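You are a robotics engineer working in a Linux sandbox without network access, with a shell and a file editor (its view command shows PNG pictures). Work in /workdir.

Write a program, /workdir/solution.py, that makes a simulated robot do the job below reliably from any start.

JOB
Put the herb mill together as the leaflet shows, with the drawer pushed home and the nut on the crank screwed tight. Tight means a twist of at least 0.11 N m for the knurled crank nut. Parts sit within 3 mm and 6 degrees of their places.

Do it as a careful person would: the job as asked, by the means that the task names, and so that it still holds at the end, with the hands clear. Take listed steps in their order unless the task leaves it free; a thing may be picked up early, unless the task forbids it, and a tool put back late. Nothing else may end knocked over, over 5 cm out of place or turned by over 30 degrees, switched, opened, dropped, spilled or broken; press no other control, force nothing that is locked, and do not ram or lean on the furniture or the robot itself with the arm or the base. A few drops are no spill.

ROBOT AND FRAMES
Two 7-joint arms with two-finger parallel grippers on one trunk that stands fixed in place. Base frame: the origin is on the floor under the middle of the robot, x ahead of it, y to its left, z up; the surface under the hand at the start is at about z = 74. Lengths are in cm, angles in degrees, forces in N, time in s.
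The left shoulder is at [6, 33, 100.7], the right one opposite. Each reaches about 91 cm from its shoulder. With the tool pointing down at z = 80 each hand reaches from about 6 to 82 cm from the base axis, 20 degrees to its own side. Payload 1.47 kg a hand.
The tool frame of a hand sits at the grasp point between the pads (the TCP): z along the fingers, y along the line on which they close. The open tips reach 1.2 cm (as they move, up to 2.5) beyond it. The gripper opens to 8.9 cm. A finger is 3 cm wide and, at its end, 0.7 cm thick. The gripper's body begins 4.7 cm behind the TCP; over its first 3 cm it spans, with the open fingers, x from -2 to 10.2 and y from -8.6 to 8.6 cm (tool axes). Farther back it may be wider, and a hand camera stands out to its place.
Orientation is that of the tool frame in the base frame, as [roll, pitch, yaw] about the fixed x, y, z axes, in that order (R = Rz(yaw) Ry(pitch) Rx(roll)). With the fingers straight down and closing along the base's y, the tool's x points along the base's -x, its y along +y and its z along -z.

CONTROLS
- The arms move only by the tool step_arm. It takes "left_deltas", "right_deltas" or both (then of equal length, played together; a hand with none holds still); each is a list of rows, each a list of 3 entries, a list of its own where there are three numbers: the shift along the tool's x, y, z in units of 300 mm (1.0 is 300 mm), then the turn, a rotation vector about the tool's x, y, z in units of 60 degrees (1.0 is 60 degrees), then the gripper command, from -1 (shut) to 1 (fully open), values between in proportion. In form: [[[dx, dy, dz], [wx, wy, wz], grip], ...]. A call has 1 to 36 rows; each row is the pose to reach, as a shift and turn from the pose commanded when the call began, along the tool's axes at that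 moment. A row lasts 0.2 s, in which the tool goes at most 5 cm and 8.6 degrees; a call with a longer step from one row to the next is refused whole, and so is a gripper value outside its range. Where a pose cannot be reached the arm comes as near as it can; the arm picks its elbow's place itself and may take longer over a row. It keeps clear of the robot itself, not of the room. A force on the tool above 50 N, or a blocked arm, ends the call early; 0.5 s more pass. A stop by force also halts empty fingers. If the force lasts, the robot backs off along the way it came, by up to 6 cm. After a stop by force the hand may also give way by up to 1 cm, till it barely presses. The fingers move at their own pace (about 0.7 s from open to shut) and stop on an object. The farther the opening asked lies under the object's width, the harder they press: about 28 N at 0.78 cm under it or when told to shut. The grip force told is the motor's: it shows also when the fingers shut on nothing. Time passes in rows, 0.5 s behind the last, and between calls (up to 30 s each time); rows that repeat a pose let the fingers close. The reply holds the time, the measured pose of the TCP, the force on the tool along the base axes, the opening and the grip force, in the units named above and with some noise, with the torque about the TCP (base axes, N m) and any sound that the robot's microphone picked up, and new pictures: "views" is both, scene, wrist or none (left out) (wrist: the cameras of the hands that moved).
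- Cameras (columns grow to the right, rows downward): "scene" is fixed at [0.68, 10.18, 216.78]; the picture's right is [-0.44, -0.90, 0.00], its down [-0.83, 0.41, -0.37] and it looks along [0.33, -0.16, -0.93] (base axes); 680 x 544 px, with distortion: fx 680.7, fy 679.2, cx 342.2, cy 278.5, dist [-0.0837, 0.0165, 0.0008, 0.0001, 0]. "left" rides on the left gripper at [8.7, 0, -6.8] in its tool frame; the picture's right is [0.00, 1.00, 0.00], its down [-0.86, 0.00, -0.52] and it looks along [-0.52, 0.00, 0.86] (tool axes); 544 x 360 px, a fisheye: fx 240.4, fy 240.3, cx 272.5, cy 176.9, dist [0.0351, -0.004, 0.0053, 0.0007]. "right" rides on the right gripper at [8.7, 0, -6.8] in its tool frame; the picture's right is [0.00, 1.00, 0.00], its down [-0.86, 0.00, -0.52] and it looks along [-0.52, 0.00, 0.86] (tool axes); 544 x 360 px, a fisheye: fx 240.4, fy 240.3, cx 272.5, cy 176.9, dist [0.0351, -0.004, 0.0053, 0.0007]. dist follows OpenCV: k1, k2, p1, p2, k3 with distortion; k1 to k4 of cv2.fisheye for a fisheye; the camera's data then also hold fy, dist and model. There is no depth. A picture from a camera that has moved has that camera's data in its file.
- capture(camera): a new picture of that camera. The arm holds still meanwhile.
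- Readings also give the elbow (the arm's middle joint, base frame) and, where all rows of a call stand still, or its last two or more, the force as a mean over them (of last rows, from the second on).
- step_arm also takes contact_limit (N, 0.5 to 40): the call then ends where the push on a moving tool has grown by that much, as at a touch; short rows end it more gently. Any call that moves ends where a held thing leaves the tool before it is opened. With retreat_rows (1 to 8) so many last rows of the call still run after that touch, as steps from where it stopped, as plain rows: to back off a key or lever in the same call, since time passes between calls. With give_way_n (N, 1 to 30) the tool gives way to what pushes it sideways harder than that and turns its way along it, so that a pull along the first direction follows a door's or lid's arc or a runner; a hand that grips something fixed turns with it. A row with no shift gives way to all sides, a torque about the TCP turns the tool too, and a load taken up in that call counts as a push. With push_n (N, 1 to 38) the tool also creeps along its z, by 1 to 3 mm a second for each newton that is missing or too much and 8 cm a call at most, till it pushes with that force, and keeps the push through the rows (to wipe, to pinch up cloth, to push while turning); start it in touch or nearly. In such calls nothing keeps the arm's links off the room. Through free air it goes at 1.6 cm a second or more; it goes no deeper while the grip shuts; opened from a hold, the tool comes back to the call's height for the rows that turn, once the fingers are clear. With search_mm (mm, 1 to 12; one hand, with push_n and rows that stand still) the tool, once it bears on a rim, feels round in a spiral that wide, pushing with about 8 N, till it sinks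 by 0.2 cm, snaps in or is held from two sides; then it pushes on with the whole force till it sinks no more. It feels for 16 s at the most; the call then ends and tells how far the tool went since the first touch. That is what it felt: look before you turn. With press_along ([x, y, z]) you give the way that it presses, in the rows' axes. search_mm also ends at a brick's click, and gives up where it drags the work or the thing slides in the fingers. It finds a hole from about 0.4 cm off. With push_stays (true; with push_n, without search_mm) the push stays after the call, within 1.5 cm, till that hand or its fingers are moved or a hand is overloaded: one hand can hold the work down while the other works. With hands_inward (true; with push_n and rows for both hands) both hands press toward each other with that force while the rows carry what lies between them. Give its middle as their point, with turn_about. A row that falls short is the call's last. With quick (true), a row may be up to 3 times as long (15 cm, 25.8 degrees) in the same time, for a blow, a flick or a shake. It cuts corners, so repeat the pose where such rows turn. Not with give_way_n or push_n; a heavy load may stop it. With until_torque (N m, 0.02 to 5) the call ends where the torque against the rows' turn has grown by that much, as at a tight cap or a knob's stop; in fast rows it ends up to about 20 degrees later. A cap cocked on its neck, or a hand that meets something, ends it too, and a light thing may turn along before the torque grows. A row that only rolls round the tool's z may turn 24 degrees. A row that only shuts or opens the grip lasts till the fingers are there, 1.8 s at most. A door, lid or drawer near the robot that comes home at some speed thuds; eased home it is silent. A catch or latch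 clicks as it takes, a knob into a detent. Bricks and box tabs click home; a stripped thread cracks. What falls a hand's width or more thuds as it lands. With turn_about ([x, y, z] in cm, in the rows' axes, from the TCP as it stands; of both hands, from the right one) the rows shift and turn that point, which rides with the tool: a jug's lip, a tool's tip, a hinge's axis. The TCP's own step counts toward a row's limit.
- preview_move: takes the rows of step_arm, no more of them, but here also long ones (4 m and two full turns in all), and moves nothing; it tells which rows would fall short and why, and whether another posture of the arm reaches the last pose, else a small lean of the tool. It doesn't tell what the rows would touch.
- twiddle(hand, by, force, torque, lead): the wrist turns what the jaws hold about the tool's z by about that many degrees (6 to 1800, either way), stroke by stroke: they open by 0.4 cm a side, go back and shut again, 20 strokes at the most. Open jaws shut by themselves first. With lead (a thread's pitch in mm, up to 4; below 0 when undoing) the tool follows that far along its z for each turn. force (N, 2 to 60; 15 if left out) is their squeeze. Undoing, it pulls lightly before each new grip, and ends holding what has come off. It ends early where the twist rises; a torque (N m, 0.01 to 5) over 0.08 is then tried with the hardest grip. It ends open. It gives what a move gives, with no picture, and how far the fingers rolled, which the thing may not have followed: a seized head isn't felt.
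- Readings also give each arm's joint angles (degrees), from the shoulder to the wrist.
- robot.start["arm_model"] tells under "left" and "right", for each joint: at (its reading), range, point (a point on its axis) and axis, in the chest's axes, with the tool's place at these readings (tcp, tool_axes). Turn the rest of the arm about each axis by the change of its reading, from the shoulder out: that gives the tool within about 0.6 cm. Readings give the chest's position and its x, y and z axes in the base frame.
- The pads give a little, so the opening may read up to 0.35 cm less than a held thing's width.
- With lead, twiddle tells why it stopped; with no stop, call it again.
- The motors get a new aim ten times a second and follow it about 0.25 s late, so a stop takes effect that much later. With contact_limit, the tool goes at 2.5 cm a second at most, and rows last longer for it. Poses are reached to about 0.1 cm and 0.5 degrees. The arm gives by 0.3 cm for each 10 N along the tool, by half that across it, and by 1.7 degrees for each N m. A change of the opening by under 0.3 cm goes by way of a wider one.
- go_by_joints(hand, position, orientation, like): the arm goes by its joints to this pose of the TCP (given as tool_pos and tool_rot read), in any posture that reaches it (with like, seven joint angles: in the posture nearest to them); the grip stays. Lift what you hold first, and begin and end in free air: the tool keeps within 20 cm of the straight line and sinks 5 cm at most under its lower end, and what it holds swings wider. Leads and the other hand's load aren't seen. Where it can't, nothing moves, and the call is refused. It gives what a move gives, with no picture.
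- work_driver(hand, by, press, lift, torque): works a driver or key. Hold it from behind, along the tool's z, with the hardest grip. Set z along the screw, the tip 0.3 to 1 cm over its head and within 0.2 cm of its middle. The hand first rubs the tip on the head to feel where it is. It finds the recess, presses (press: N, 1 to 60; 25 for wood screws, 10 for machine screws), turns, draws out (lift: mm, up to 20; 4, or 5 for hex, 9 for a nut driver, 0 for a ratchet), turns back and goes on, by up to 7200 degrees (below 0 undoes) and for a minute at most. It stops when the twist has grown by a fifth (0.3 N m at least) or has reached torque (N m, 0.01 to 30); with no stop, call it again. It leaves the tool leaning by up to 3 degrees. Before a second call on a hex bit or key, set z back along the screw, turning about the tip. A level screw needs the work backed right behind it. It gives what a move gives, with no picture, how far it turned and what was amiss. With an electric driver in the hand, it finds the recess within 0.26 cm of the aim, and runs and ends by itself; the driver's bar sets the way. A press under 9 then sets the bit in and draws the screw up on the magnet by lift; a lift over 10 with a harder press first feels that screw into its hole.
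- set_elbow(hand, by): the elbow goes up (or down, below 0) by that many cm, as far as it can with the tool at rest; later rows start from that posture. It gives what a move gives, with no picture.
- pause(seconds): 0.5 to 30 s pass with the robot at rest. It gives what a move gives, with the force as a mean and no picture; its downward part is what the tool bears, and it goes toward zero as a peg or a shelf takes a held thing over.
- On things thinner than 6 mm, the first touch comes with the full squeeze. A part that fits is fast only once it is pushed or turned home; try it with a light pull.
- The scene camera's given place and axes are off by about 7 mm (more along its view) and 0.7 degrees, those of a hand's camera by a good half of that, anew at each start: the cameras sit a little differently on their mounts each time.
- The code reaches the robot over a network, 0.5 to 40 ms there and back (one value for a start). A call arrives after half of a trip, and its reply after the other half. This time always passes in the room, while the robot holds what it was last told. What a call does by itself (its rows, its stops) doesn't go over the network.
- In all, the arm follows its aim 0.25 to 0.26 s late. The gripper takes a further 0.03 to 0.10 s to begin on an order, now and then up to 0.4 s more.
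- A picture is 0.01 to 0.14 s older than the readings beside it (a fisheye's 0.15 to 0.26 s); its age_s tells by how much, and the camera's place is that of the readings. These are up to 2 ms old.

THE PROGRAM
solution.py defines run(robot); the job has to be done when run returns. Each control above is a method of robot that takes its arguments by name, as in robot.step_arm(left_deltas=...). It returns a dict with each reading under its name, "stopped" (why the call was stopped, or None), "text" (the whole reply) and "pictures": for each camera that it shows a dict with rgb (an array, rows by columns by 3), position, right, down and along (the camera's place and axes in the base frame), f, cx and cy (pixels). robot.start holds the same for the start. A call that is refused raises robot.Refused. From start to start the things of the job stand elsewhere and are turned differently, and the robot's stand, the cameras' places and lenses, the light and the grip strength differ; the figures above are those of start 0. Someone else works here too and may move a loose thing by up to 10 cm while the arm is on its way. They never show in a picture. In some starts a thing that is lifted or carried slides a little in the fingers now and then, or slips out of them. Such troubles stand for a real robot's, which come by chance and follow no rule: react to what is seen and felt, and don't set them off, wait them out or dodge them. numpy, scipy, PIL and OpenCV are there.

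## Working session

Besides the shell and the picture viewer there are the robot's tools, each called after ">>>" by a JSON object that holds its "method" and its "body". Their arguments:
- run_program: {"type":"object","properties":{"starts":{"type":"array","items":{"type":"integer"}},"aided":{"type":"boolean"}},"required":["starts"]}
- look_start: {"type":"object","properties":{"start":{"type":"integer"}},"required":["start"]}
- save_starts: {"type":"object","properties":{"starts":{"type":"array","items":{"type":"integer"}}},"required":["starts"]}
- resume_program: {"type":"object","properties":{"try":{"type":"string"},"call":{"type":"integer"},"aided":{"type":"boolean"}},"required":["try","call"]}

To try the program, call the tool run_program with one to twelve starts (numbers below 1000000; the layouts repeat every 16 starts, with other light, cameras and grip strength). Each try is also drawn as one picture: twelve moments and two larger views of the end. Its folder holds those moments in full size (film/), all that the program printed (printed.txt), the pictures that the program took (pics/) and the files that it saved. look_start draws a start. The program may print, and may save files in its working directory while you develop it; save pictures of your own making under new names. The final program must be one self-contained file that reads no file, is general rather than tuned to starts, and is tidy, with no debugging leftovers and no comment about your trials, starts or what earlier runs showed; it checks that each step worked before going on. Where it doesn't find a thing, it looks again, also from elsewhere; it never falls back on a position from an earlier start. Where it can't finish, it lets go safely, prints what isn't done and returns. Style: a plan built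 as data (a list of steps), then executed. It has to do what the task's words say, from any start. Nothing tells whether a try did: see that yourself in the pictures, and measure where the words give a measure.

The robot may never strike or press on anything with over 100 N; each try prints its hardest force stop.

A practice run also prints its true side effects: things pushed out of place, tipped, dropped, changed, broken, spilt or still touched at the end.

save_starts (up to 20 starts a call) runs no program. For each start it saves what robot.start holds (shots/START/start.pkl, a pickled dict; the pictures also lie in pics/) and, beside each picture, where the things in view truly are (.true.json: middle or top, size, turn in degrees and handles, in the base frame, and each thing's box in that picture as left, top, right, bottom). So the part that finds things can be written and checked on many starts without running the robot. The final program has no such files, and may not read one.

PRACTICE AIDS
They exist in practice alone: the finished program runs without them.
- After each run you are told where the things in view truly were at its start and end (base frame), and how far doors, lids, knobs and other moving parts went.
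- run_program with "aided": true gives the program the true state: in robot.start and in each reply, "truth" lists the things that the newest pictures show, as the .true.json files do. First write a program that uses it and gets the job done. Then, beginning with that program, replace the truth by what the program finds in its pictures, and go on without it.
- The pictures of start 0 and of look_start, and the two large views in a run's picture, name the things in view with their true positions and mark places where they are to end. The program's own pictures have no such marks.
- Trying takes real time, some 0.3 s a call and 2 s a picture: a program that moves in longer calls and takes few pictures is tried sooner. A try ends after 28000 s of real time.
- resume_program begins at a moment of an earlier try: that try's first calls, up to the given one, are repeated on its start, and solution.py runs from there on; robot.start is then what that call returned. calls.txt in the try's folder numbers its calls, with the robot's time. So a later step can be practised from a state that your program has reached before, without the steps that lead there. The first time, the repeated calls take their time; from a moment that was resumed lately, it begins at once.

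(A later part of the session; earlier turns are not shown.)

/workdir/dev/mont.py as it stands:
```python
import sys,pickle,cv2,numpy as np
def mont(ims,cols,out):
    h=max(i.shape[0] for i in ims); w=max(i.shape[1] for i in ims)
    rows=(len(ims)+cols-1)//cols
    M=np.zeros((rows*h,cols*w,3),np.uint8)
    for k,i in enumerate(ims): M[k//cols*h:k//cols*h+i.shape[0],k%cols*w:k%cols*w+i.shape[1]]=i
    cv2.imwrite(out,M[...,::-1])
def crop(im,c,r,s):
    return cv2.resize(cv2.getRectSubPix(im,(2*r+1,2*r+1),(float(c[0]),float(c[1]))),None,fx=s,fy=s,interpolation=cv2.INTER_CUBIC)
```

```bash
cd /workdir && sed -n 278,297p src/7_job.py && cat src/3_vision.py && cat dev/harness.py dev/exp_drop.py dev/sub.py dev/lq.sh dev/all.sh; ls runs | tail -20
```

```text
            raise Setback(f"the fingers missed the {name}")
        scene.forget(name)
        return True

    def check_in_hand(self):
        """Measures how the held part sits in the fingers. A change too small for a slide counts only in part."""
        grasp = self.held
        view = self.shoot(grasp.hand)
        pose, pads = view.tool @ inverse(grasp.tool), view.tool @ shift(z=tip(grasp.grip.width) - 0.5)
        trials = [self.scene.measure(grasp.name, [view], shift(z=-sag) @ pose, (0.3, 0.03, 0.4, 0.5, 5, 0.5),
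                                     (7, 4, 3, 2, 2), pads) for sag in (0, 0.5)]
        seen, support = max(trials, key=lambda trial: trial[1])
        if support < 0.4:
            raise Setback(f"the {grasp.name} has shifted in the fingers")
        slide = inverse(pose) @ seen
        if norm(origin(slide)) < 0.25 and norm(turn_of(slide)) < 2.5:
            seen = pose @ shift(*origin(slide) / 3)
        grasp.tool = inverse(seen) @ view.tool
        return view



# --------------------------------------------------------------------------------------- vision

MOUNT = np.array([[0, -0.8558, -0.5173, 8.68], [1, 0, 0, 0], [0, -0.5173, 0.8558, -6.76], [0, 0, 0, 1]])
IMAGE_CIRCLE, LAST_ROW = 262, 322


class View:
    """A picture from a hand camera. mounts holds the cameras' poses on the tools, as calibrated."""

    def __init__(self, picture, hand, tool, width, mounts):
        self.lens, self.hand, self.tool, self.width, self.mounts = picture, hand, tool, width, mounts
        self.image = cv2.GaussianBlur(picture["rgb"].astype(np.float32), (0, 0), 0.6)
        rows, columns = np.indices(self.image.shape[:2])
        self.framed = (np.hypot(columns - picture["cx"], rows - picture["cy"]) < IMAGE_CIRCLE)
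        self.framed &= (rows > 4) & (rows < LAST_ROW)
        self.framed[:, [0, -1]] = False
        self.fingers = [place(tool, block.corners()) for block in finger_blocks(width)]

    @property
    def eye(self):
        return self.tool @ self.mounts[self.hand]

    def project(self, points):
        x, y, z = np.moveaxis(place(inverse(self.eye), points), -1, 0)
        radius = np.maximum(np.hypot(x, y), 1e-9)
        off_axis = np.minimum(np.arctan2(radius, z), 1.5)
        scale = off_axis * np.polyval([*self.lens["dist"][::-1], 1], off_axis ** 2) / radius
        return np.stack([self.lens["f"] * scale * x + self.lens["cx"],
                         self.lens["fy"] * scale * y + self.lens["cy"]], axis=-1)

    def pixels_of(self, points):
        """The rows and columns of points, kept within the picture."""
        height, width = self.framed.shape
        columns, rows = np.moveaxis(self.project(points).round().astype(int), -1, 0)
        return np.clip(rows, 0, height - 1), np.clip(columns, 0, width - 1)

    def covered_by(self, clouds):
        """The pixels taken up by convex things, each given as points."""
        mask = np.zeros(self.framed.shape, np.uint8)
        for points in clouds:
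            hull = cv2.convexHull(self.project(points).round().astype(np.int32))
            cv2.fillConvexPoly(mask, hull, 1)
            cv2.polylines(mask, [hull], True, 1, 5)
        return mask > 0

    def shows(self, points):
        """Which points lie in the picture and are not behind the fingers."""
        pixels = self.pixels_of(points)
        beside = np.abs(place(inverse(self.tool), points)[:, 1]) > self.width / 2 - 0.05
        return self.framed[pixels] & ~(beside & self.covered_by(self.fingers)[pixels])

    def colours(self, pixels):
        pixels = pixels.astype(np.float32)
        return cv2.remap(self.image, pixels[..., 0], pixels[..., 1], cv2.INTER_CUBIC)

    def seek_edges(self, pixels, normals, reach):
        """Looks across each expected edge for a real one: how far off it is and how clear, 0 to 1."""
        steps = np.arange(-reach - 1, reach + 1.01, 0.5)
        line = pixels[:, None] + normals[:, None] * steps[:, None]
        along = normals[:, None, ::-1] * [1, -1]
        profile = sum(self.colours(line + k * along) for k in (-1, 0, 1)) / 3
        slope = norm(profile[:, 2:] - profile[:, :-2]) / (profile.mean(axis=(1, 2))[:, None] + 25)
        before, middle, after = slope[:, :-2], slope[:, 1:-1], slope[:, 2:]
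        steps = steps[2:-2]
        merit = np.minimum(middle, 0.25) ** 0.7 * np.exp(-0.5 * (steps / (0.6 * reach)) ** 2)
        merit *= (middle > before) & (middle >= after)
        best = np.arange(len(pixels)), merit.argmax(axis=1)
        bend = np.minimum(before[best] - 2 * middle[best] + after[best], -1e-6)
        clarity = np.clip((middle[best] - 0.03) / 0.1, 0, 1) * (merit[best] > 0)
        return (steps[best[1]] + 0.25 * (before[best] - after[best]) / bend) * (clarity > 0), clarity

    def match(self, shape, pose, reach, covers=()):
        """The shape's visible edge points, with how each one's picture moves across its edge."""
        eye = origin(self.eye)
        local, along = shape.edges(place(inverse(pose), eye))
        points, along = place(pose, local), along @ pose[:3, :3].T
        seen = self.shows(points)
        for other, at in [(shape, pose), *covers]:
            seen[seen] = ~other.hides(place(inverse(at), points[seen]), place(inverse(at), eye))
        points, along = points[seen], along[seen]
        pixels = self.project(points)
        moves = np.stack([self.project(points + 0.01 * axis) - pixels for axis in np.eye(3)], axis=1) / 0.01
        tangents = np.einsum("ni,nij->nj", along, moves)
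        kept = norm(tangents) > 0.3 * self.lens["f"] / norm(points - eye)
        if not kept.any():
            return np.zeros((0, 3)), np.zeros((0, 3)), np.zeros(0), np.zeros(0)
        normals = tangents[kept, ::-1] * [-1, 1] / norm(tangents[kept])[:, None]
        gradients = np.einsum("nij,nj->ni", moves[kept], normals)
        return (points[kept], gradients, *self.seek_edges(pixels[kept], normals, reach))


def nudged(pose, change):
    return pose @ shift(*change[:3]) @ turn(*change[3:])


def fit(views, shape, pose, slack, reaches=(5, 3, 2, 2), covers=(), pivot=None, mount_slack=None):
    """Moves a shape until its edges lie on those in the views.

    slack is the doubt about the pose: three shifts and three turns about the pivot. With mount_slack
    the cameras' mounts are corrected too. Returns the pose and the share of its edges that were found.
    """
    def effect(points, gradients, frame):
        turning = np.radians(np.cross(points - origin(frame), gradients))
        return np.c_[gradients @ frame[:3, :3], turning @ frame[:3, :3]]

    pivot = shift(*origin(pose)) if pivot is None else pivot
    offset, mounts = inverse(pivot) @ pose, views[0].mounts
    first_mounts = dict(mounts)
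    doubts = np.r_[slack, mount_slack, mount_slack] if mount_slack else np.array(slack)
    stiffness, state, support = 0.3 / np.maximum(doubts, 1e-4) ** 2, np.zeros(len(doubts)), 0.0
    for reach in reaches:
        rows, gaps, clarities = [], [], []
        for view in views:
            points, gradients, gap, clarity = view.match(shape, pose, reach, covers)
            row = effect(points, gradients, nudged(pivot, state[:6]))
            if mount_slack:
                row = np.hstack([row] + [-effect(points, gradients, view.eye) * (view.hand == h) for h in HANDS])
            rows.append(row), gaps.append(gap), clarities.append(clarity)
        rows, gaps, clarities = np.vstack(rows), np.concatenate(gaps), np.concatenate(clarities)
        if len(gaps) < 6:
            return pose, 0.0
        change = np.zeros(len(state))
        for _ in range(8):
            weights = clarities ** 2 / (1 + ((gaps - rows @ change) / (0.2 * reach)) ** 2)
            change = np.linalg.solve(rows.T @ (rows * weights[:, None]) + np.diag(stiffness),
                                     rows.T @ (weights * gaps) - stiffness * state)
        state += change
        pose = nudged(pivot, state[:6]) @ offset
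        if mount_slack:
            mounts.update({h: nudged(first_mounts[h], c) for h, c in zip(HANDS, state[6:].reshape(2, 6))})
        support = np.mean(clarities * np.exp(-0.5 * ((gaps - rows @ change) / 0.8) ** 2))
    return pose, support


CELL, CORNER, GRID = 0.25, np.array([16.0, -72.0]), (352, 592)
CELLS = np.dstack([*(CORNER[:, None, None] + CELL * np.indices(GRID)), np.full(GRID, TABLE)])
LEVEL, DIRECTIONS, BORDER = 0.4, 8, 96


def cells_of(points):
    """Row and column in the maps of the table."""
    cells = np.round((np.asarray(points)[..., :2] - CORNER) / CELL).astype(int)
    return tuple(np.moveaxis(np.clip(cells, 0, np.array(GRID) - 1), -1, 0))


def disc(radius):
    size = 2 * int(round(radius / CELL)) + 1
    return cv2.getStructuringElement(cv2.MORPH_ELLIPSE, (size, size))


def edge_field(colours, faint):
    """The cosine and sine of twice the direction of the edge at each pixel, scaled by its clarity."""
    light = np.log(colours + 25)
    dx, dy = (cv2.Sobel(light, cv2.CV_32F, *order, scale=1 / 8) for order in ((1, 0), (0, 1)))
    xx, xy, yy = (cv2.transform(a * b, np.ones((1, 3))) for a, b in ((dx, dx), (dx, dy), (dy, dy)))
    return np.array([yy - xx, -2 * xy]) / (xx + yy + faint ** 2)


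class Overview:
    """Several views laid over each other on level planes, in which things are sought by their edges."""

    def __init__(self, views, solid=()):
        self.views, self.levels, self.directed = views, {}, {}
        self.masks = [np.float32(view.framed & ~view.covered_by([*view.fingers, *solid])) for view in views]

    def flattened(self, z):
        """Each view's colours on the plane at a height, with a weight for how well it sees there."""
        rows, columns = np.indices((GRID[0] // 8, GRID[1] // 8)) * 8 + 3.5
        points = np.stack([CORNER[0] + CELL * rows, CORNER[1] + CELL * columns, np.full_like(rows, z)], axis=-1)
        for view, mask in zip(self.views, self.masks):
            sight = origin(view.eye) - points
            coarse = np.dstack([view.project(points), (sight[..., 2] / norm(sight)) ** 3]).astype(np.float32)
            x, y, weight = cv2.split(cv2.resize(coarse, GRID[::-1]))
            yield (cv2.remap(view.image, x, y, cv2.INTER_LINEAR, borderMode=cv2.BORDER_REPLICATE),
                   weight * cv2.remap(mask, x, y, cv2.INTER_NEAREST))

    def edge_map(self, level, direction):
        """How clearly an edge runs in one direction on one level; edges across it count against it."""
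        if level not in self.levels:
            total, weights = 0, 0.3
            for colours, weight in self.flattened(TABLE + level * LEVEL):
                total, weights = total + weight * edge_field(colours, 0.08), weights + weight
            self.levels[level] = total / weights
        if (level, direction) not in self.directed:
            cosine, sine, _ = towards(360 * direction / DIRECTIONS).tolist()
            self.directed[level, direction] = np.pad(sine * self.levels[level][1] - cosine * self.levels[level][0], BORDER)
        return self.directed[level, direction]

    def outline_terms(self, shape, pose):
        """The maps and offsets that score a shape's level edges, as seen from above."""
        eye = place(inverse(pose), origin(pose) + 200 * UP)
        points, along = shape.edges(eye)
        kept = (np.abs(along @ pose[2, :3]) < 0.4) & ~shape.hides(points, eye)
        points, along = place(pose, points[kept]), along[kept] @ pose[:3, :3].T
        every = len(points) // 120 + 1
        return [(self.edge_map(round((point[2] - TABLE) / LEVEL), round(heading(way) * DIRECTIONS / 180) % DIRECTIONS),
                 point[:2]) for point, way in zip(points[::every], along[::every])]

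    def search(self, poses, terms, allowed, count):
        """Slides each pose over the table and returns the best few places as (score, pose)."""
        best, which = np.full(GRID, -1, np.float32), np.zeros(GRID, int)
        for index, pose in enumerate(poses):
            score, summands = np.zeros(GRID, np.float32), terms(pose)
            for chart, offset in summands:
                row, column = BORDER + np.round(offset / CELL).astype(int)
                score += chart[row:row + GRID[0], column:column + GRID[1]]
            score /= len(summands)
            which[score > best] = index
            np.maximum(best, score, out=best)
        best[~allowed] = -1
        peaks = np.argwhere((best == cv2.dilate(best, np.ones((13, 13)))) & (best > 0.05))
        peaks = sorted(map(tuple, peaks), key=lambda cell: -best[cell])[:count]
        return [(best[cell], shift(*CORNER + CELL * np.array(cell)) @ poses[which[cell]]) for cell in peaks]

    def search_shape(self, shape, poses, allowed, count):
        return self.search(poses, lambda pose: self.outline_terms(shape, pose), allowed, count)

    def foreign(self):
        """How much each spot differs in hue from the table top, from 0 to 1."""
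        colours, weights = map(np.array, zip(*self.flattened(TABLE)))
        hues = (colours[..., 0] - colours[..., 2]) / (colours.sum(axis=-1) + 10)
        for hand in {view.hand for view in self.views}:
            own = [view.hand == hand for view in self.views]
            hues[own] /= np.percentile(hues[own][weights[own] > 0.4], 75)
        differences = np.clip(3 * np.abs(hues - 1) - 1.2, 0, 1)
        return ((weights * differences).sum(axis=0) + 0.02) / (weights.sum(axis=0) + 0.02)


# ======== DEV HARNESS
import pickle as _pk, time as _tm, builtins as _bi, traceback as _tb, sys as _sys
np.set_printoptions(precision=2, suppress=True, linewidth=200)
def _ctx():
    f = _sys._getframe(); n = []
    while f:
        if hasattr(Job, f.f_code.co_name) and f.f_code.co_name not in ('__init__', 'travel', 'bring'): n.append(f.f_code.co_name)
        f = f.f_back
    return '/'.join(n[::-1][-3:])
class Rec:
    def __init__(s, r):
        s.r = r; s.Refused = r.Refused; s.start = r.start; s.log = [('start', {}, r.start)]; s.truth = {}; s.t = 0; s.t0 = _tm.time(); s.note(r.start); s.meas = []
    def note(s, rep):
        for x in rep.get('truth') or []: s.truth[x['name']] = x
        s.t = rep.get('time', s.t)
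    def __getattr__(s, n):
        def f(**k):
            rep = getattr(s.r, n)(**k); s.note(rep); rep['tag'] = _ctx(); s.log.append((n, k, rep))
            if n != 'capture':
                extra = [l.split('; the commanded')[0][:150] for l in rep['text'].split('\n') if not l.startswith(('left_', 'right_', 'chest', 'time', 'pictures')) and 'so far' not in l and 'joints allow' not in l and l.strip()]
                o = {a: b for a, b in k.items() if 'deltas' not in a and a not in ('position', 'orientation', 'like')}
                hs = [h for h in HANDS if h + '_deltas' in k or k.get('hand') == h]
                if o or extra or any(norm(rep[h + '_ft_force']) > 4 for h in HANDS):
                    print('     ', n[:4], rep['tag'], o, *[f"{h[0]} {np.array(rep[h + '_tool_pos'])} F{rep[h + '_ft_force']} w{rep[h + '_grip_width']}" for h in hs], extra)
            return rep
        return f
    def save(s):
        _pk.dump(s.log, open('rec.pkl', 'wb')); _pk.dump(s.meas, open('meas.pkl', 'wb'))
REC = None
def print(*a):
    with open('log.txt', 'a') as f: _bi.print(f"[{REC.t:4.0f} #{len(REC.log)-1}]", *a, file=f)
    if len(a) == 1: _bi.print(f"[{REC.t:.0f}]", *a)
TRUE = {BODY: 'herb mill body', DRAWER: 'powder drawer', RING: 'ring burr', SPINDLE: 'burr spindle', HOPPER: 'brass hopper', COVER: 'hopper cover', CRANK: 'mill crank', NUT: 'knurled crank nut'}
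PERIOD = {BODY: 360, DRAWER: 360, RING: 180, SPINDLE: 90, HOPPER: 1e-3, COVER: 1e-3, CRANK: 360, NUT: 1e-3}
def true_pose(name):
    t = REC.truth.get(TRUE[name])
    if t is None: return None
    return standing(*t['centre'][:2], t['yaw'], t['foot_top_z'][0]) @ shift(x=-3.7 * (name == CRANK))
def _err(name, pose):
    T = true_pose(name)
    if T is None or pose is None: return ''
    return f"err {np.r_[origin(pose) - origin(T), wrap(yaw_of(pose) - yaw_of(T), PERIOD[name])]} truetilt {REC.truth[TRUE[name]]['tilt']}"
def _spy(cls, name, after=None, before=None):
    f = getattr(cls, name)
    def g(*a, **k):
        if before: before(*a, **k)
        r = f(*a, **k)
        if after: after(r, *a, **k)
        return r
    setattr(cls, name, g)
def _measure(r, s, name, views, pose, slack, *a, **k):
    who = _sys._getframe(2).f_code.co_name
    if who in ('find_part', '<lambda>', 'match'): return
    REC.meas.append((len(REC.log) - 1, who, name, pose, slack, r, dict(s.poses), dict(s.seated), dict(views[0].mounts), s.stand))
    print('   measure', who, name, f'{r[1]:.2f}', origin(r[0]), f'yaw {yaw_of(r[0]):.1f} tilt {tilt_of(r[0]):.1f} moved', origin(r[0]) - origin(pose), _err(name, r[0]))
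_spy(Scene, 'measure', _measure)
def _found(tag, name, r):
    print('   ' + tag, name, f'{r[0]:.2f}', f'{place(r[1], SHAPES[name].middle)} tilt {tilt_of(r[1]):.0f}', _err(name, r[1]) if tilt_of(r[1]) < 20 else REC.truth.get(TRUE[name]) and [REC.truth[TRUE[name]][k] for k in ('centre', 'tilt')])
_spy(Scene, 'find_part', lambda r, s, name, *a: r[1] is not None and _found('found', name, r))
def _scr(r, s, name, views, point=None, radius=0):
    for h in r[:2]: _found(f'HUNT {len(views)}v r{radius} score {h[0]:.2f}', name, h[1:])
    REC.meas.append((len(REC.log) - 1, 'hunt', name, point, radius, r, dict(s.poses), dict(s.seated), dict(views[0].mounts), s.stand, len(views)))
_spy(Scene, 'hunt', _scr)
_spy(Scene, 'suspects', lambda r, s, name, v: print('   SUSPECTS', name, np.array(r).round().tolist(), s.fallen.get(name), REC.truth.get(TRUE[name], {}).get('centre')))
def _dump(s, *a):
    _pk.dump((s.scene.__dict__, dict(s.mounts)), open(f'scene{len(REC.log) - 1}.pkl', 'wb'))
_spy(Job, 'recover', None, _dump)
_spy(Job, 'study_body', lambda r, s, *a: print('   body', origin(s.scene.pose(BODY)), round(yaw_of(s.scene.pose(BODY)), 1), _err(BODY, s.scene.pose(BODY))))
_spy(Job, 'pick', lambda r, s, name, goals, fitting: print('  PICK', name, fitting, r and f'{s.held.hand} lean {tilt_of(turn(x=180) @ s.held.tool):.0f} twist {twist(s.held.hand, s.arms.aim[s.held.hand]):.0f} w {s.arms.width(s.held.hand)} goal {origin(s.held.goal)} {s.arms.reading[s.held.hand + "_joint angles"]}', _err(name, s.arms.pose(s.held.hand) @ inverse(s.held.tool)) if r else ''))
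_spy(Job, 'insert', lambda r, s, seat, *a, **k: print('  INSERTED', s.held.name, origin(inverse(seat) @ s.arms.pose(s.held.hand) @ inverse(s.held.tool))))
_spy(Job, 'draw_body', None, lambda s, site, hand, *a: print('  DRAW', hand, origin(s.scene.pose(BODY)), '->', origin(site)))
for _n in ('survey', 'recover', 'slide_drawer_in', 'push_drawer_home', 'mount', 'start_nut', 'tighten_nut', 'turn_crank', 'inspect', 'set_aside'):
    _spy(Job, _n, None, lambda s, *a, _n=_n: print(' STEP', _n, a[0] if a else '', f'real {_tm.time() - REC.t0:.0f}'))
_spy(Job, 'put_down', None, lambda s: print('  PUT', s.held.name, origin(s.held.goal), round(tilt_of(s.held.goal))))
PLAN = [Step(p.task, getattr(Job, p.skill.__name__), p.arguments) for p in PLAN]
_run = run
def run(robot):
    global REC
    REC = Rec(robot)
    try: _run(REC)
    except Exception: print(_tb.format_exc()); raise
    finally: print('end', ''); REC.save()

# ======== forced drops
DROPS = {DRAWER: 0, RING: 1, SPINDLE: 2, HOPPER: 1, COVER: 1, CRANK: 1, NUT: 1}
_rng = None
_play = Arms.play
def _dropping(s, paths, **o):
    global _rng
    f = _sys._getframe(1)
    if f.f_code.co_name == 'travel':
        job = f.f_locals['self']; g = job.held
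        if _rng is None: _rng = np.random.default_rng(int(abs(s.robot.start['right_tool_pos'][0]) * 1000 + _tm.time()) % 2 ** 31)
        if g and g.hand in paths and DROPS.get(g.name, 0) > 0 and len(paths[g.hand]) > 5 and 'present' in _ctx():
            DROPS[g.name] -= 1; P = paths[g.hand]; k = int(_rng.integers(1, len(P) - 3))
            r = _play(s, {g.hand: P[:k]})
            if r: return r
            print('  FORCED DROP', g.name, origin(s.pose(g.hand) @ inverse(g.tool)))
            s.grip[g.hand] = g.grip.width + 0.7; _play(s, {g.hand: P[k:k + 3]})
            s.set_grip(g.hand, 0)
            return 'the held thing left the tool'
    return _play(s, paths, **o)
Arms.play = _dropping
ATTEMPTS = 6
def sub(f,a,b,n=1):
    f='/workdir/'+f
    s=open(f).read(); assert s.count(a)>=1,(f,a); assert n==0 or s.count(a)==n,(f,a,s.count(a)); open(f,'w').write(s.replace(a,b))

def cut(f,a,b,new):
    f='/workdir/'+f; s=open(f).read(); assert s.count(a)==1,(a,s.count(a)); i=s.index(a); j=s.index(b,i+1) if b else len(s); open(f,'w').write(s[:i]+new+s[j:])
#!/bin/bash
# lq.sh run t0 t1 [level]
python3 /workdir/dev/lg.py $1 $2 $3 ${4:-1} | grep -v " found \|STEP survey\|STEP recover\|go_b \|genexpr\|set_e" | sed 's/\] *[0-9#]* *\] /] /; s/ err \[/ e[/; s/ goal \[[^]]*\] \[[^]]*\]//' | cut -c1-${W:-150}
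#!/bin/bash
cd /workdir/dev
A="${2:-range(16)}"
(OMP_NUM_THREADS=1 python3 fake.py "list($A)[0::2]" "${1:-[0]}" > /tmp/f0.txt 2>&1 & OMP_NUM_THREADS=1 python3 fake.py "list($A)[1::2]" "${1:-[0]}" > /tmp/f1.txt 2>&1; wait); cat /tmp/f0.txt /tmp/f1.txt | grep -v "HANDS 1 in tighten\|elbow y\|slipped out of the fingers$" | sed 's/slide_drawer_in/sdi/g; s/bring\///g; s/\/travel//g' | cut -c1-200
015_start12
015_start3
015_start8
016_start101
016_start103
016_start106
016_start107
016_start109
016_start110
016_start97
016_start98
017_start0
018_start0
018_start12
018_start3
018_start9
019_start0
019_start12
019_start3
019_start9
```

```bash
cd /workdir && cat dev/off.py; sed -n 1,60p dev/t14.py; ls runs | tr '\n' ' '; du -sh runs; df -h . | tail -1
```

```text
import pickle,glob,sys,time,json,os
sys.path.insert(0,'/workdir/dev')
_src=''.join(open(f).read() for f in sorted(glob.glob('/workdir/src/[1-9]*.py')))
exec(compile(_src,'/tmp/all.py','exec')); open('/tmp/all.py','w').write(_src)
from mont import mont
np.set_printoptions(precision=2, suppress=True, linewidth=200)
TRUE = {BODY: 'herb mill body', DRAWER: 'powder drawer', RING: 'ring burr', SPINDLE: 'burr spindle', HOPPER: 'brass hopper', COVER: 'hopper cover', CRANK: 'mill crank', NUT: 'knurled crank nut'}
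PERIOD={BODY:360,DRAWER:360,RING:180,SPINDLE:90,HOPPER:1e-3,COVER:1e-3,CRANK:360,NUT:1e-3}
def true_pose(name,truth):
    t = truth.get(TRUE.get(name,name))
    if t is None: return None
    return standing(*t['centre'][:2], t['yaw'], t['foot_top_z'][0]) @ shift(x=-3.7 * (name == CRANK))
def pose_of(r,hand):
    a,b,c=r[hand+'_tool_rot']; return shift(*r[hand+'_tool_pos'])@turn(z=c)@turn(y=b)@turn(x=a)
def load(d,only=None):
    L=pickle.load(open(d+'/rec.pkl','rb')); mounts={h:MOUNT.copy() for h in HANDS}; V=[]; truth={}
    for i,(n,k,r) in enumerate(L):
        for x in r.get('truth') or []: truth[x['name']]=x
        if 'left_tool_pos' in r: last=r
        if n=='capture' and (only is None or only(i,r)):
            h=k['camera']; v=View(r['pictures'][h],h,pose_of(last,h),last[h+'_grip_width'],mounts); v.tag=r.get('tag',''); v.truth=dict(truth); v.call=i; V.append(v)
    return V,mounts
def err(name,pose,truth):
    T=true_pose(name,truth); return np.r_[origin(pose)-origin(T),wrap(yaw_of(pose)-yaw_of(T),PERIOD[name]),tilt_of(pose)-truth[TRUE[name]]['tilt']]
def overlay(v,items,size=400,covers=(),full=False,gamma=.7):
    U=[];C=[]
    for shape,pose in items:
        p,g,gap,cl=v.match(shape,pose,2,covers); U.append(v.project(p)); C.append(cl*np.exp(-.5*(gap/.8)**2))
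    u=np.vstack(U); c=np.concatenate(C); rgb=v.lens['rgb']
    if full or not len(u): im=cv2.resize(rgb,None,fx=size/544,fy=size/544,interpolation=cv2.INTER_CUBIC); q=(u+.5)*size/544-.5
    else:
        lo,hi=u.min(0),u.max(0); ctr=np.round((lo+hi)/2); r=int((hi-lo).max()/2+8); k=size/(2*r+1)
        im=cv2.resize(cv2.getRectSubPix(rgb,(2*r+1,2*r+1),tuple(map(float,ctr))),(size,size),interpolation=cv2.INTER_CUBIC); q=(u-ctr+r+.5)*k-.5
    im=(255*(im/255.)**gamma).astype(np.uint8)
    for a,w in zip(q,c): cv2.circle(im,(int(round(a[0]*8)),int(round(a[1]*8))),9,(int(255*(1-w)),int(255*w),0),-1,cv2.LINE_AA,3)
    return im
COL=sorted(glob.glob('/workdir/runs/01[34]_start*'))
from off import *
def cases(run,kind=('scrutinise','hunt')):
    d='/workdir/runs/'+run; M=[m for m in pickle.load(open(d+'/meas.pkl','rb')) if m[1] in kind]; V,mounts=load(d)
    for m in M:
        call,_,name,point,radius,r,poses,seated,mo,stand=m[:10]; mounts.update(mo)
        f=max((f for f in glob.glob(d+'/scene*.pkl') if int(f.split('scene')[-1][:-4])<=call),key=lambda f:int(f.split('scene')[-1][:-4]),default=None) or sorted(glob.glob(d+'/scene*.pkl'))[0]
        S=Scene(); S.__dict__.update(pickle.load(open(f,'rb'))[0]); S.poses=dict(poses); S.seated=seated; S.poses.pop(name,None)
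        yield call,name,point,radius,S,[v for v in V if v.call<=call],(m[10] if len(m)>10 else 3)
def trial(S,name,views,point,radius,n=2):
    t=time.time(); R=S.hunt(name,views,point,radius); T=views[-1].truth[TRUE[name]]
    print(name,'true',T['centre'],T['tilt'],len(views),f'{time.time()-t:.1f}s',' | '.join(f'{sc:.2f} {sup:.2f} d{norm(place(q,SHAPES[name].middle)-T["centre"]):.1f} t{tilt_of(q):.0f}' for sc,sup,q in R[:4]),flush=True)
    return R[0][2]
def sheet(name,views,q,size=200): return np.vstack([overlay(v,[(SHAPES[name],q)],size) if v.shows(place(q,SHAPES[name].points)).mean()>.2 else np.zeros((size,size,3),np.uint8) for v in views])
if __name__=='__main__':
    for run,k in (('018_start0',1),('018_start3',1),('018_start3',2),('018_start12',1),('018_start9',2),('018_start9',3),('018_start9',4)):
        call,name,point,radius,S,V,n=list(cases(run))[k]; c=np.array(V[-1].truth[TRUE[name]]['centre'])
        trial(S,name,V[-3:],c+(3,-2,0),10)
        t=time.time(); print('   suspects',[round(norm(p-c),1) for p in S.suspects(name,[v for v in V if 'tour' in v.tag][-8:])],round(time.time()-t))
002_start2 003_start2 004_start12 005_start12 006_start3 007_start8 008_start1 008_start14 008_start8 009_start0 009_start1 009_start10 009_start11 009_start13 009_start14 009_start2 009_start4 009_start5 009_start6 009_start7 009_start9 010_start8 012_start24 012_start40 012_start56 012_start8 013_start16 013_start17 013_start18 013_start19 013_start20 013_start21 013_start22 013_start23 014_start25 014_start26 014_start27 014_start28 014_start29 014_start30 014_start31 014_start72 015_start0 015_start12 015_start3 015_start8 016_start101 016_start103 016_start106 016_start107 016_start109 016_start110 016_start97 016_start98 017_start0 018_start0 018_start12 018_start3 018_start9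 019_start0 019_start12 019_start3 019_start9 3.5G	runs
/dev/vda        252G  4.9G   77G   7% /
```

```bash
cd /workdir && cat dev/fake.py; cat src/2_shapes.py | head -125
```

```text
"""kinematic stand-in: vision replaced by truth"""
from off import *
import off, copy, traceback
from scipy.spatial.transform import Rotation as Rot
from ik import ARM
SC={}
for k in (0,1): SC.update(pickle.load(open(f'/tmp/scenes{k}.pkl','rb')))
SC={int(d.split('start')[1])%16:v for d,v in SC.items()}
cal=pickle.load(open('/tmp/cal.pkl','rb'))
LENS=dict(f=240.4,fy=240.3,cx=272.5,cy=176.9,dist=[0.0351,-0.004,0.0053,0.0007])
class Refused(Exception): pass
DROP=float(os.environ.get('DROP',0)); TUMBLE=float(os.environ.get('TUMBLE',.5))
class Fake:
    Refused=Refused
    def __init__(s,lay,seed=0,verbose=False):
        s.D,s.T=SC[lay]; s.rng=np.random.default_rng(seed+100*lay); s.verbose=verbose
        s.P={n:p.copy() for n,p in s.D['poses'].items()}; s.P[BODY]=true_pose(BODY,s.T)
        if is_flat(s.P[RING]): s.P[RING]=true_pose(RING,s.T)
        st=pickle.load(open(f'/workdir/shots/{lay}/start.pkl','rb'))
        s.tool={h:pose_of(st,h) for h in HANDS}; s.aim=dict(s.tool); s.w={h:8.9 for h in HANDS}; s.hold={}; s.t=0; s.calls=0; s.pics=0; s.notes=[]; s.turned=0; s.on=set(); s.drops=0; s.shoved=None; s.fall=1e9; s.minsep=99
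        s.q={h:ARM[h].ik(np.array(st[h+'_joint angles']),s.tool[h]) for h in HANDS}; s.ey=(0,''); s.qmax=np.zeros(7); s.gos=0; s.side=(0,'')
        if seed: s.displace()
        s.start=s.reply(None)
    def displace(s):
        n=s.rng.choice([DRAWER,RING,HOPPER,COVER,CRANK,NUT,BODY])
        S=Scene(); S.__dict__.update(s.D); S.poses=s.P
        for _ in range(200):
            p=shift(*s.rng.uniform(3,10)*towards(s.rng.uniform(0,360)))@s.P[n]@turn(z=s.rng.uniform(-25,25)); pts=place(p,SHAPES[n].points); g=S.ground[cells_of(pts)]
            if g.max()==g.min()<75 and (S.heights(0.5,[n])[cells_of(pts)]<75).all() if setattr(S,'complete',True) is None else 0:
                if S.table[cells_of(pts)].all() and (n!=BODY or g.max()==74): s.P[n]=standing(*origin(p)[:2],yaw_of(p),g.max()); s.note(f'displaced {n}',False); return
    def context(s):
        tag=sys._getframe(); names=[]
        while tag: names.append(tag.f_code.co_name); tag=tag.f_back
        return names
    def scene(s):
        S=Scene(); S.__dict__.update(s.D); S.poses=s.P; S.seated={}; S.complete=True; return S
    def settle(s,n):
        p=s.P[n]
        if norm((origin(p)-origin(s.P[BODY]))[:2])<(8 if n==DRAWER else 1) or tilt_of(p)<1:
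            if tilt_of(p)<1: s.P[n]=standing(*origin(p)[:2],yaw_of(p),p[2,3])
            return
        mid=place(p,SHAPES[n].middle); att=min([np.eye(4),*PARTS[n].fallen],key=lambda a:abs(tilt_of(a)-tilt_of(p))+(0 if n not in (CRANK,DRAWER) else angle_between(a[2,:3],p[2,:3])))
        yaw=min(range(0,360,2),key=lambda y:angle_between((turn(z=y)@att)[:3,2],p[:3,2])+(0 if n not in (CRANK,DRAWER) and tilt_of(att)>1 else angle_between((turn(z=y)@att)[:3,0],p[:3,0])))
        s.P[n]=lying(n,att,*mid[:2],yaw,s.D['ground'][cells_of(mid)])
        if tilt_of(att)<.1: s.P[n]=standing(*origin(s.P[n])[:2],yaw_of(s.P[n]),s.D['ground'][cells_of(mid)])
        s.note(f'settled {n} from tilt {tilt_of(p):.0f} to {tilt_of(s.P[n]):.0f}')
    def drop(s,n):
        s.drops+=1; S=s.scene(); H=S.heights(0.0,[n]); mid=place(s.P[n],SHAPES[n].middle)
        A=PARTS[n].fallen*(n!=DRAWER); att=np.eye(4) if n!=SPINDLE and (not A or s.rng.random()>TUMBLE) else A[s.rng.integers(len(A))]
        for k in range(999):
            xy=mid[:2]+s.rng.normal(size=2)*(1.5+k*.05); p=lying(n,att,*xy,s.rng.uniform(0,360)); pts=place(p,SHAPES[n].points); g=H[cells_of(pts)]
            if g.max()==g.min()<75 and S.table[cells_of(pts)].all():
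                s.P[n]=shift(z=g.max()-74)@p
                if tilt_of(att)<.1: s.P[n]=standing(*origin(p)[:2],yaw_of(p),g.max())
                s.note(f'dropped {n} at {origin(s.P[n]).round()} tilt {tilt_of(att):.0f}'); return
    def note(s,m,bad=True):
        if m not in s.notes[-3:]: s.notes.append(m)
        if s.verbose: print(f'[{s.t:.0f}]',m)
    def reply(s,stopped,text=''):
        r=dict(time=s.t,stopped=stopped,text=text)
        for h in HANDS:
            r[h+'_tool_pos']=origin(s.tool[h]).tolist(); r[h+'_tool_rot']=Rot.from_matrix(s.tool[h][:3,:3]).as_euler('xyz',degrees=True).tolist(); r[h+'_grip_width']=s.w[h]; r[h+'_joint angles']=s.q[h].tolist(); r[h+'_elbow']=ARM[h].fk(s.q[h])[1][3].tolist()
            r[h+'_ft_force']=[0,0,0]; r[h+'_ft_torque']=[0,0,0]
        return r
    def capture(s,camera): s.pics+=1; s.t+=.5; return dict(pictures={camera:dict(rgb=np.zeros((360,544,3),np.uint8),**LENS)})
    def things(s,skip):
        return [(n,SHAPES[n],p) for n,p in s.P.items() if n not in skip]+[('stand',STAND,s.D['stand'])]
    def collide(s,h,careful):
        held=s.hold.get(h); cl=place(s.tool[h],hand_cloud(round(s.w[h],1)))
        tag=sys._getframe(); names=[]
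        while tag: names.append(tag.f_code.co_name); tag=tag.f_back
        ctx='/'.join(n for n in names[::-1] if hasattr(Job,n))
        if os.environ.get('FAST'): return ctx
        for what,pts in [('hand',cl)]+([(held[0],place(s.P[held[0]],SHAPES[held[0]].skin(.4)))] if held else []):
            if (s.D['ground'][cells_of(pts)]-pts[:,2]).max()>(0.02 if what=='hand' else .45): s.note(f'HIT {h} {what} ground in {ctx}')
            for n,sh,p in s.things([held[0]] if held else []):
                if what!='hand' and (careful or (n=='stand' and what==SPINDLE) or not names.count('travel')): continue
                if norm(pts-origin(p)).min()<15 and sh.holds(place(inverse(p),pts),-.08).any():
                    if n==BODY and 'draw_body' in ctx and 'travel' not in ctx or n==DRAWER and 'push_drawer' in ctx and 'travel' not in ctx: continue
                    if ctx.endswith('shove') and n==s.shoved: continue
                    s.note(f'HIT {h} {what} {n} in {ctx}')
        o=place(s.tool[OTHER[h]],hand_cloud(round(s.w[OTHER[h]],1)))[::9]
        if norm(origin(s.tool['left'])-origin(s.tool['right']))<45:
            from scipy.spatial import cKDTree
            d=cKDTree(o).query(cl[::5])[0].min(); s.minsep=min(s.minsep,d)
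            if d<1: s.note(f'HANDS {d:.0f} in {ctx}')
        return ctx
    def step_arm(s,left_deltas=None,right_deltas=None,**o):
        s.calls+=1; R={h:r for h,r in (('left',left_deltas),('right',right_deltas)) if r}; base=dict(s.aim); stopped=None; text=''
        for h,r in R.items():
            assert 1<=len(r)<=36; prev=np.eye(4)
            for a,b,g in r:
                p=shift(*np.array(a)*30)@turn(*np.array(b)*60); d=inverse(prev)@p; rv=turn_of(d); prev=p
                if norm(origin(d))>5 or norm(rv)>(24 if norm(rv[:2])<.01 else 8.6): raise Refused(f'step too long {origin(d)} {rv}')
        for i in range(len(next(iter(R.values())))):
            dt=.2
            for h,r in R.items():
                a,b,g=r[i]; p=base[h]@shift(*np.array(a)*30)@turn(*np.array(b)*60); d=origin(p)-origin(s.tool[h])
                if 'contact_limit' in o: dt=max(dt,norm(d)/2.5)
                if norm(wrist_of(h,p))>63.8: text='out of reach'; s.note(f'FAR {h} {norm(wrist_of(h,p)):.0f} '+s.collide(h,1))
                if abs(twist(h,p))>170 and s.calls>2: s.note(f'TWIST {h} '+s.collide(h,1))
                held=s.hold.get(h)
                if held:
                    n,rel=held; q=p@rel
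                    if 'contact_limit' in o:
                        onmill=norm((origin(q)-origin(s.P[BODY]))[:2])<1 and n!=DRAWER
                        floor=TABLE+(PARTS[n].seat[2]+(.82 if n==NUT else 0)) if onmill else 75 if n==SPINDLE and tilt_of(q)<5 else s.D['ground'][cells_of(origin(q))]
                        low=q[2,3] if tilt_of(q)<1 else place(q,SHAPES[n].points)[:,2].min()
                        if low<floor and d[2]<-.01: p=shift(z=floor-low)@p; stopped='force'
                        if n==NUT and onmill and d[2]>0 and s.turned>100: p=s.tool[h]; stopped='force'
                    if n==NUT and norm((origin(q)-origin(s.P[BODY]))[:2])<1:
                        by=turn_of(inverse(s.tool[h])@p)[2]; s.turned+=by
                        if s.turned>2300 and 'until_torque' in o: stopped='torque'
                        if s.turned>2600 and 'until_torque' not in o: s.P[CRANK]=shift(*origin(s.P[CRANK]))@turn(z=yaw_of(s.P[CRANK])-by)
                    s.P[n]=p@rel
                s.tool[h]=s.aim[h]=p; want=(g+1)/2*8.9
                if held and ('contact_limit' not in o) and s.P[held[0]][2,3]>TABLE+3 and 'travel' in s.context(): s.fall-=1
                if held and want>s.w[h]: del s.hold[h]; s.w[h]=want; s.settle(held[0])
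                elif held and s.fall<0: del s.hold[h]; s.w[h]=0; s.drop(held[0]); stopped='left the tool'
                elif not held:
                    if want<s.w[h]-.01 and len(r)==1:
                        for n in list(PARTS)[::-1]:
                            for gr in sorted(PARTS[n].grips,key=lambda g:-g.width):
                                loc=place(inverse(s.P[n]),place(p,(0,0,tip(gr.width))))
                                if norm(loc-gr.spot)<1.25 and want<gr.width<s.w[h] and h not in s.hold: s.hold[h]=(n,inverse(p)@s.P[n]); s.w[h]=gr.width; s.t+=.7; s.fall=s.rng.integers(3,16) if s.rng.random()<DROP and s.drops<3 else 1e9
                    if h not in s.hold: s.w[h]=want
                ctx=s.collide(h,'contact_limit' in o); s.follow(h,ctx)
                if ctx.endswith('draw_body') and abs(d[2])<.01 and not o and norm(d)<.61 and len(r)>2:
                    s.pushed=getattr(s,'pushed',0)+norm(d)
                    if s.pushed>1.3: s.P[BODY]=shift(*d)@s.P[BODY]
                if ctx.endswith('descend') and 'contact_limit' in o: s.pushed=0
                if ctx.endswith('shove') and 'contact_limit' in o:
                    s.pushed+=norm(d)
                    if s.pushed>1: s.P[s.shoved]=shift(*d)@s.P[s.shoved]
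                if ctx.endswith('push_drawer_home') and 'contact_limit' in o and abs(d[2])<.01:
                    y=place(inverse(s.P[BODY]),origin(p))[1]+7.55
                    if y>-2.29: s.tool[h]=s.aim[h]=shift(*(-2.29-y)*s.P[BODY][:3,1])@p; y=-2.29; stopped='force'
                    s.P[DRAWER]=s.P[BODY]@shift(0,max(y,place(inverse(s.P[BODY]),origin(s.P[DRAWER]))[1]),2.2)
            s.t+=dt
            if stopped: break
        s.t+=.5
        return s.reply(stopped,text)
    def follow(s,h,ctx):
        s.q[h]=q=ARM[h].ik(s.q[h],s.tool[h]); P=ARM[h].fk(q)[1]
        if s.calls<3: return
        s.qmax=np.maximum(s.qmax,np.abs(q))
        if h=='left': s.ey=max(s.ey,(P[3][1],ctx))
        n=np.cross(UP,P[4]-SHOULDER[h]); s.side=max(s.side,(abs((P[3]-SHOULDER[h])@n/norm(n)),ctx))
        if s.verbose>1: print(h,ctx,origin(s.tool[h]),q.round(),P[3].round())
    def go_by_joints(s,hand,position,orientation,like):
        G=shift(*position)@turn(z=orientation[2])@turn(y=orientation[1])@turn(x=orientation[0]); q=np.array(like,float)
        for p in between(ARM[hand].fk(q)[0],G,3,8): q=ARM[hand].ik(q,p)
        if s.verbose: print('GO',hand,s.q[hand].round(),q.round())
        s.t+=1+np.abs(q-s.q[hand]).max()/40; s.q[hand]=q; s.tool[hand]=s.aim[hand]=G; s.gos+=1; s.calls+=1
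        return s.reply(None)
    def set_elbow(s,hand,by):
        q=s.q[hand]; W=np.ones(7)
        for _ in range(200):
            T,P,A=ARM[hand].fk(q); J=np.vstack([np.cross(A,(origin(T)-P)/100).T,A.T]); n=np.linalg.svd(J)[2][-1]
            z=[ARM[hand].fk(q+k*n)[1][3][2] for k in (-2,0,2)]; k=int(np.argmax(z))
            if k==1: break
            q=ARM[hand].ik(q+2*(k-1)*n,s.tool[hand])
        if s.verbose: print('ELBOW',hand,s.q[hand].round(),q.round())
        s.q[hand]=q; s.t+=2; s.gos+=100; return s.reply(None)
    def twiddle(s,hand,**o): s.t+=10; s.turned=3000; s.hold.pop(hand,None); s.w[hand]=3.6; return s.reply('the twist at the wrist rose to the torque asked for')
F=None
def measure(self,name,views,pose,slack,reaches=(5,3,2,2),pivot=None,held=()):
    p=F.P[name]; vis=any(v.shows(place(p,SHAPES[name].points)).mean()>.25 for v in views)
    if not vis: F.note(f'UNSEEN {name} {max(v.shows(place(p,SHAPES[name].points)).mean() for v in views):.2f} in {sys._getframe(1).f_code.co_name} {[x[0] for x in F.hold.values()]}')
    if name in (HOPPER,COVER,NUT) and tilt_of(p)<.1 and tilt_of(pose)<.1: p=standing(*origin(p)[:2],yaw_of(pose),p[2,3])
    if name==CRANK and abs(wrap(yaw_of(p)-yaw_of(pose)))>12: return pose,.1
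    return (p.copy(),.8) if norm(origin(p)-origin(pose))<1.6 else (pose,.1)
def map_table(self,views):
    for k in ('ground','table','bare','boards'): setattr(self,k,F.D[k])
    F.t+=2.5
def find_parts(self,views):
    F.t+=12
    for n in PARTS:
        self.poses.pop(n,None)
        if n not in self.seated and n not in self.fallen: self.poses[n]=F.P[n].copy()
    if SPINDLE in self.poses and is_flat(self.poses[SPINDLE]): self.square_with_board()
    return [n for n in PARTS if n not in self.poses and n not in self.seated]
def hunt(self,name,views,point,radius):
    F.t+=8; return [(.4,.8,F.P[name].copy()) if norm((place(F.P[name],SHAPES[name].middle)-point)[:2])<radius else (0,.1,np.eye(4))]
Scene.suspects=lambda s,name,v:[place(F.P[name],SHAPES[name].middle)+(2,2,0)]
Scene.hunt=hunt; Scene.measure=measure; Scene.map_table=map_table; Scene.find_parts=find_parts; Scene.search_body=lambda s,v:F.P[BODY].copy(); Scene.best_turn=lambda s,n,v,p,c:p
off.fit=lambda views,shape,pose,*a,**k:(F.P[BODY].copy(),.8)
off.label_evidence=lambda v,b:float(b[:3,0]@F.P[BODY][:3,0])
def go(lay,seed=0,verbose=False):
    global F
    F=Fake(lay,seed,verbose); off.print=lambda m:F.note('> '+m); t=time.time(); log=[]
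    for k in ('pick','draw_body','put_down','shove'):
        if not hasattr(Job,'_'+k):
            setattr(Job,'_'+k,getattr(Job,k))
    def pick(s,name,goals,fitting):
        r=s._pick(name,goals,fitting)
        if r: log.append(f"{name[:3]}{'' if fitting else '~'}{s.held.hand[0].upper()}"+(f"{tilt_of(turn(x=180)@s.held.tool):.0f}" if tilt_of(turn(x=180)@s.held.tool)>1 else ''))
        return r
    def draw(s,site,hand,a,b): log.append(f'push{hand[0].upper()}{norm(origin(site)-origin(s.scene.pose(BODY))):.0f}'); return s._draw_body(site,hand,a,b)
    def shove(s,name):
        h,a,b=plan_shove(s.scene,name); log.append(f'SHOVE{h[0].upper()}{tilt_of(turn(x=180)@a):.0f}'); F.shoved=name; s._shove(name); F.shoved=None
    Job.shove=shove; Job.pick=pick; Job.draw_body=draw
    try: run(F)
    except Exception: F.note(traceback.format_exc())
    B=F.P[BODY]; e=max(norm(origin(F.P[n])-place(B,PARTS[n].seat)) for n in PARTS)
    print(f'L{lay} s{seed} t={F.t:.0f} calls={F.calls} pics={F.pics} cpu={time.time()-t:.0f} err={e:.2f} crank={wrap(yaw_of(F.P[CRANK])-yaw_of(B)):.0f} site=({B[0,3]:.0f},{B[1,3]:.0f}) sep={F.minsep:.0f}',' '.join(log))
    print(f'      elbow y {F.ey[0]:.0f} {F.ey[1]} | side {F.side[0]:.0f} {F.side[1]} | qmax {F.qmax.round()} gos {F.gos}')
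    for m in F.notes[:24]:
        if 'put together' not in m: print('      ',m)
    sys.stdout.flush()
if __name__=='__main__':
    for seed in eval(sys.argv[2]) if len(sys.argv)>2 else [0]:
        for lay in eval(sys.argv[1]): go(lay,seed,int(sys.argv[3]) if len(sys.argv)>3 else 0)


# --------------------------------------------------------------------------------------- shapes

EDGE_SPACING = 0.3


def spread(length, least=3):
    """Evenly spaced fractions of a line or circle."""
    count = max(least, int(length / EDGE_SPACING))
    return (np.arange(count) + 0.5) / count


class Box:
    """A block given by its ranges along x, y and z; a single number stands for plus and minus that."""

    def __init__(self, x, y, z):
        self.low, self.high = np.array([(-v, v) if np.isscalar(v) else v for v in (x, y, z)], float).T

    def holds(self, points, margin=0.0):
        return np.all((points > self.low - margin) & (points < self.high + margin), axis=-1)

    def corners(self):
        return np.array(list(product(*zip(self.low, self.high))))

    def creases(self):
        for axis, a, b in product(range(3), (self.low, self.high), (self.low, self.high)):
            length = (self.high - self.low)[axis]
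            points = np.zeros((len(spread(length)), 3))
            points[:, axis] = self.low[axis] + length * spread(length)
            points[:, axis - 1], points[:, axis - 2] = a[axis - 1], b[axis - 2]
            yield points, np.tile(np.eye(3)[axis], (len(points), 1))

    def outlines(self, eye):
        return ()


class Lathe:
    """A turned solid given by (radius, height) pairs, with an optional bore and a slot along x."""

    def __init__(self, outer, bore=(), pose=np.eye(4), slot=0.0):
        self.outer, self.bore = np.array(outer, float), np.array(bore, float).reshape(-1, 2)
        self.pose, self.back, self.slot = pose, inverse(pose), slot

    def holds(self, points, margin=0.0):
        x, y, z = np.moveaxis(place(self.back, points), -1, 0)
        radius = np.hypot(x, y)
        inside = (z > self.outer[0, 1] - margin) & (z < self.outer[-1, 1] + margin)
        inside &= radius < np.interp(z, self.outer[:, 1], self.outer[:, 0]) + margin
        if len(self.bore):
            inside &= radius > np.interp(z, self.bore[:, 1], self.bore[:, 0]) - margin
        return inside & (np.abs(y) >= self.slot - margin) if self.slot else inside

    def creases(self):
        for radius, z in np.vstack([self.outer, self.bore]):
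            a = 2 * np.pi * spread(2 * np.pi * radius, least=16)
            points = np.c_[radius * np.cos(a), radius * np.sin(a), np.full_like(a, z)]
            along = np.c_[-np.sin(a), np.cos(a), 0 * a]
            kept = np.abs(points[:, 1]) >= self.slot
            yield place(self.pose, points[kept]), along[kept] @ self.pose[:3, :3].T

    def outlines(self, eye):
        """The lines at which the round sides turn away from an eye."""
        eye = place(self.back, eye)
        for (r0, z0), (r1, z1) in zip(self.outer, self.outer[1:]):
            if z1 - z0 < 0.3 or self.slot:
                continue
            cosine = (r0 + (r1 - r0) / (z1 - z0) * (eye[2] - z0)) / max(norm(eye[:2]), 1e-6)
            for side in (1, -1) if abs(cosine) < 1 else ():
                out = towards(heading(eye) + side * np.degrees(np.arccos(cosine)))
                a, b = place(self.pose, [r0 * out + z0 * UP, r1 * out + z1 * UP])
                t = spread(z1 - z0)[:, None]
                yield a + t * (b - a), np.tile((b - a) / norm(b - a), (len(t), 1))


class Shape:
    """A union of solids with the edges that a camera can see on it."""
    RAY = np.r_[0.12:5:0.14, 5:16:0.45]

    def __init__(self, *solids):
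        self.solids = solids
        points, along = (np.vstack(column) for column in zip(*(e for s in solids for e in s.creases())))
        across = np.cross(along, [0.53, 0.31, 0.79])
        across /= norm(across)[:, None]
        a = np.arange(16)[:, None, None] * np.pi / 8
        ring = points + 0.07 * (np.cos(a) * across + np.sin(a) * np.cross(along, across))
        filled = self.holds(ring).sum(axis=0)
        sharp = (filled > 1) & (filled < 15) & (np.abs(filled - 8) > 1)
        self.points, self.along = points[sharp], along[sharp]
        self.low, self.high = points.min(axis=0), points.max(axis=0)
        self.middle = (self.low + self.high) / 2

    def holds(self, points, margin=0.0):
        return np.any([solid.holds(points, margin) for solid in self.solids], axis=0)

    def edges(self, eye):
        lines = [(self.points, self.along)] + [e for solid in self.solids for e in solid.outlines(eye)]
        return tuple(np.vstack(column) for column in zip(*lines))

    def hides(self, points, eye):
        """Which of the points this shape covers from an eye, all in the shape's own frame."""
        way = (eye - points) / norm(eye - points)[:, None]
        with np.errstate(divide="ignore", invalid="ignore"):
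            walls = (np.array([self.low, self.high])[:, None] - points) / way
        enter, leave = np.maximum(walls.min(axis=0).max(axis=1), 0), walls.max(axis=0).min(axis=1)
        hidden = enter < np.minimum(leave, norm(eye - points))
        steps = self.RAY[self.RAY < norm(self.high - self.low)]
        rays = points[hidden, None] + way[hidden, None] * (enter[hidden, None] + steps)[..., None]
        hidden[hidden] = self.holds(rays, -0.03).any(axis=1)
        return hidden

    @lru_cache(maxsize=None)
    def skin(self, spacing):
        """Points all over the surface."""
        axes = [np.linspace(a + 0.01, b - 0.01, int((b - a) / spacing) + 2) for a, b in zip(self.low, self.high)]
        grid = np.stack(np.meshgrid(*axes, indexing="ij"), axis=-1)
        full = np.pad(self.holds(grid, 0.04), 1)
        buried = np.all([np.roll(full, by, axis) for by in (1, -1) for axis in range(3)], axis=0)
        return grid[(full & ~buried)[1:-1, 1:-1, 1:-1]]
```

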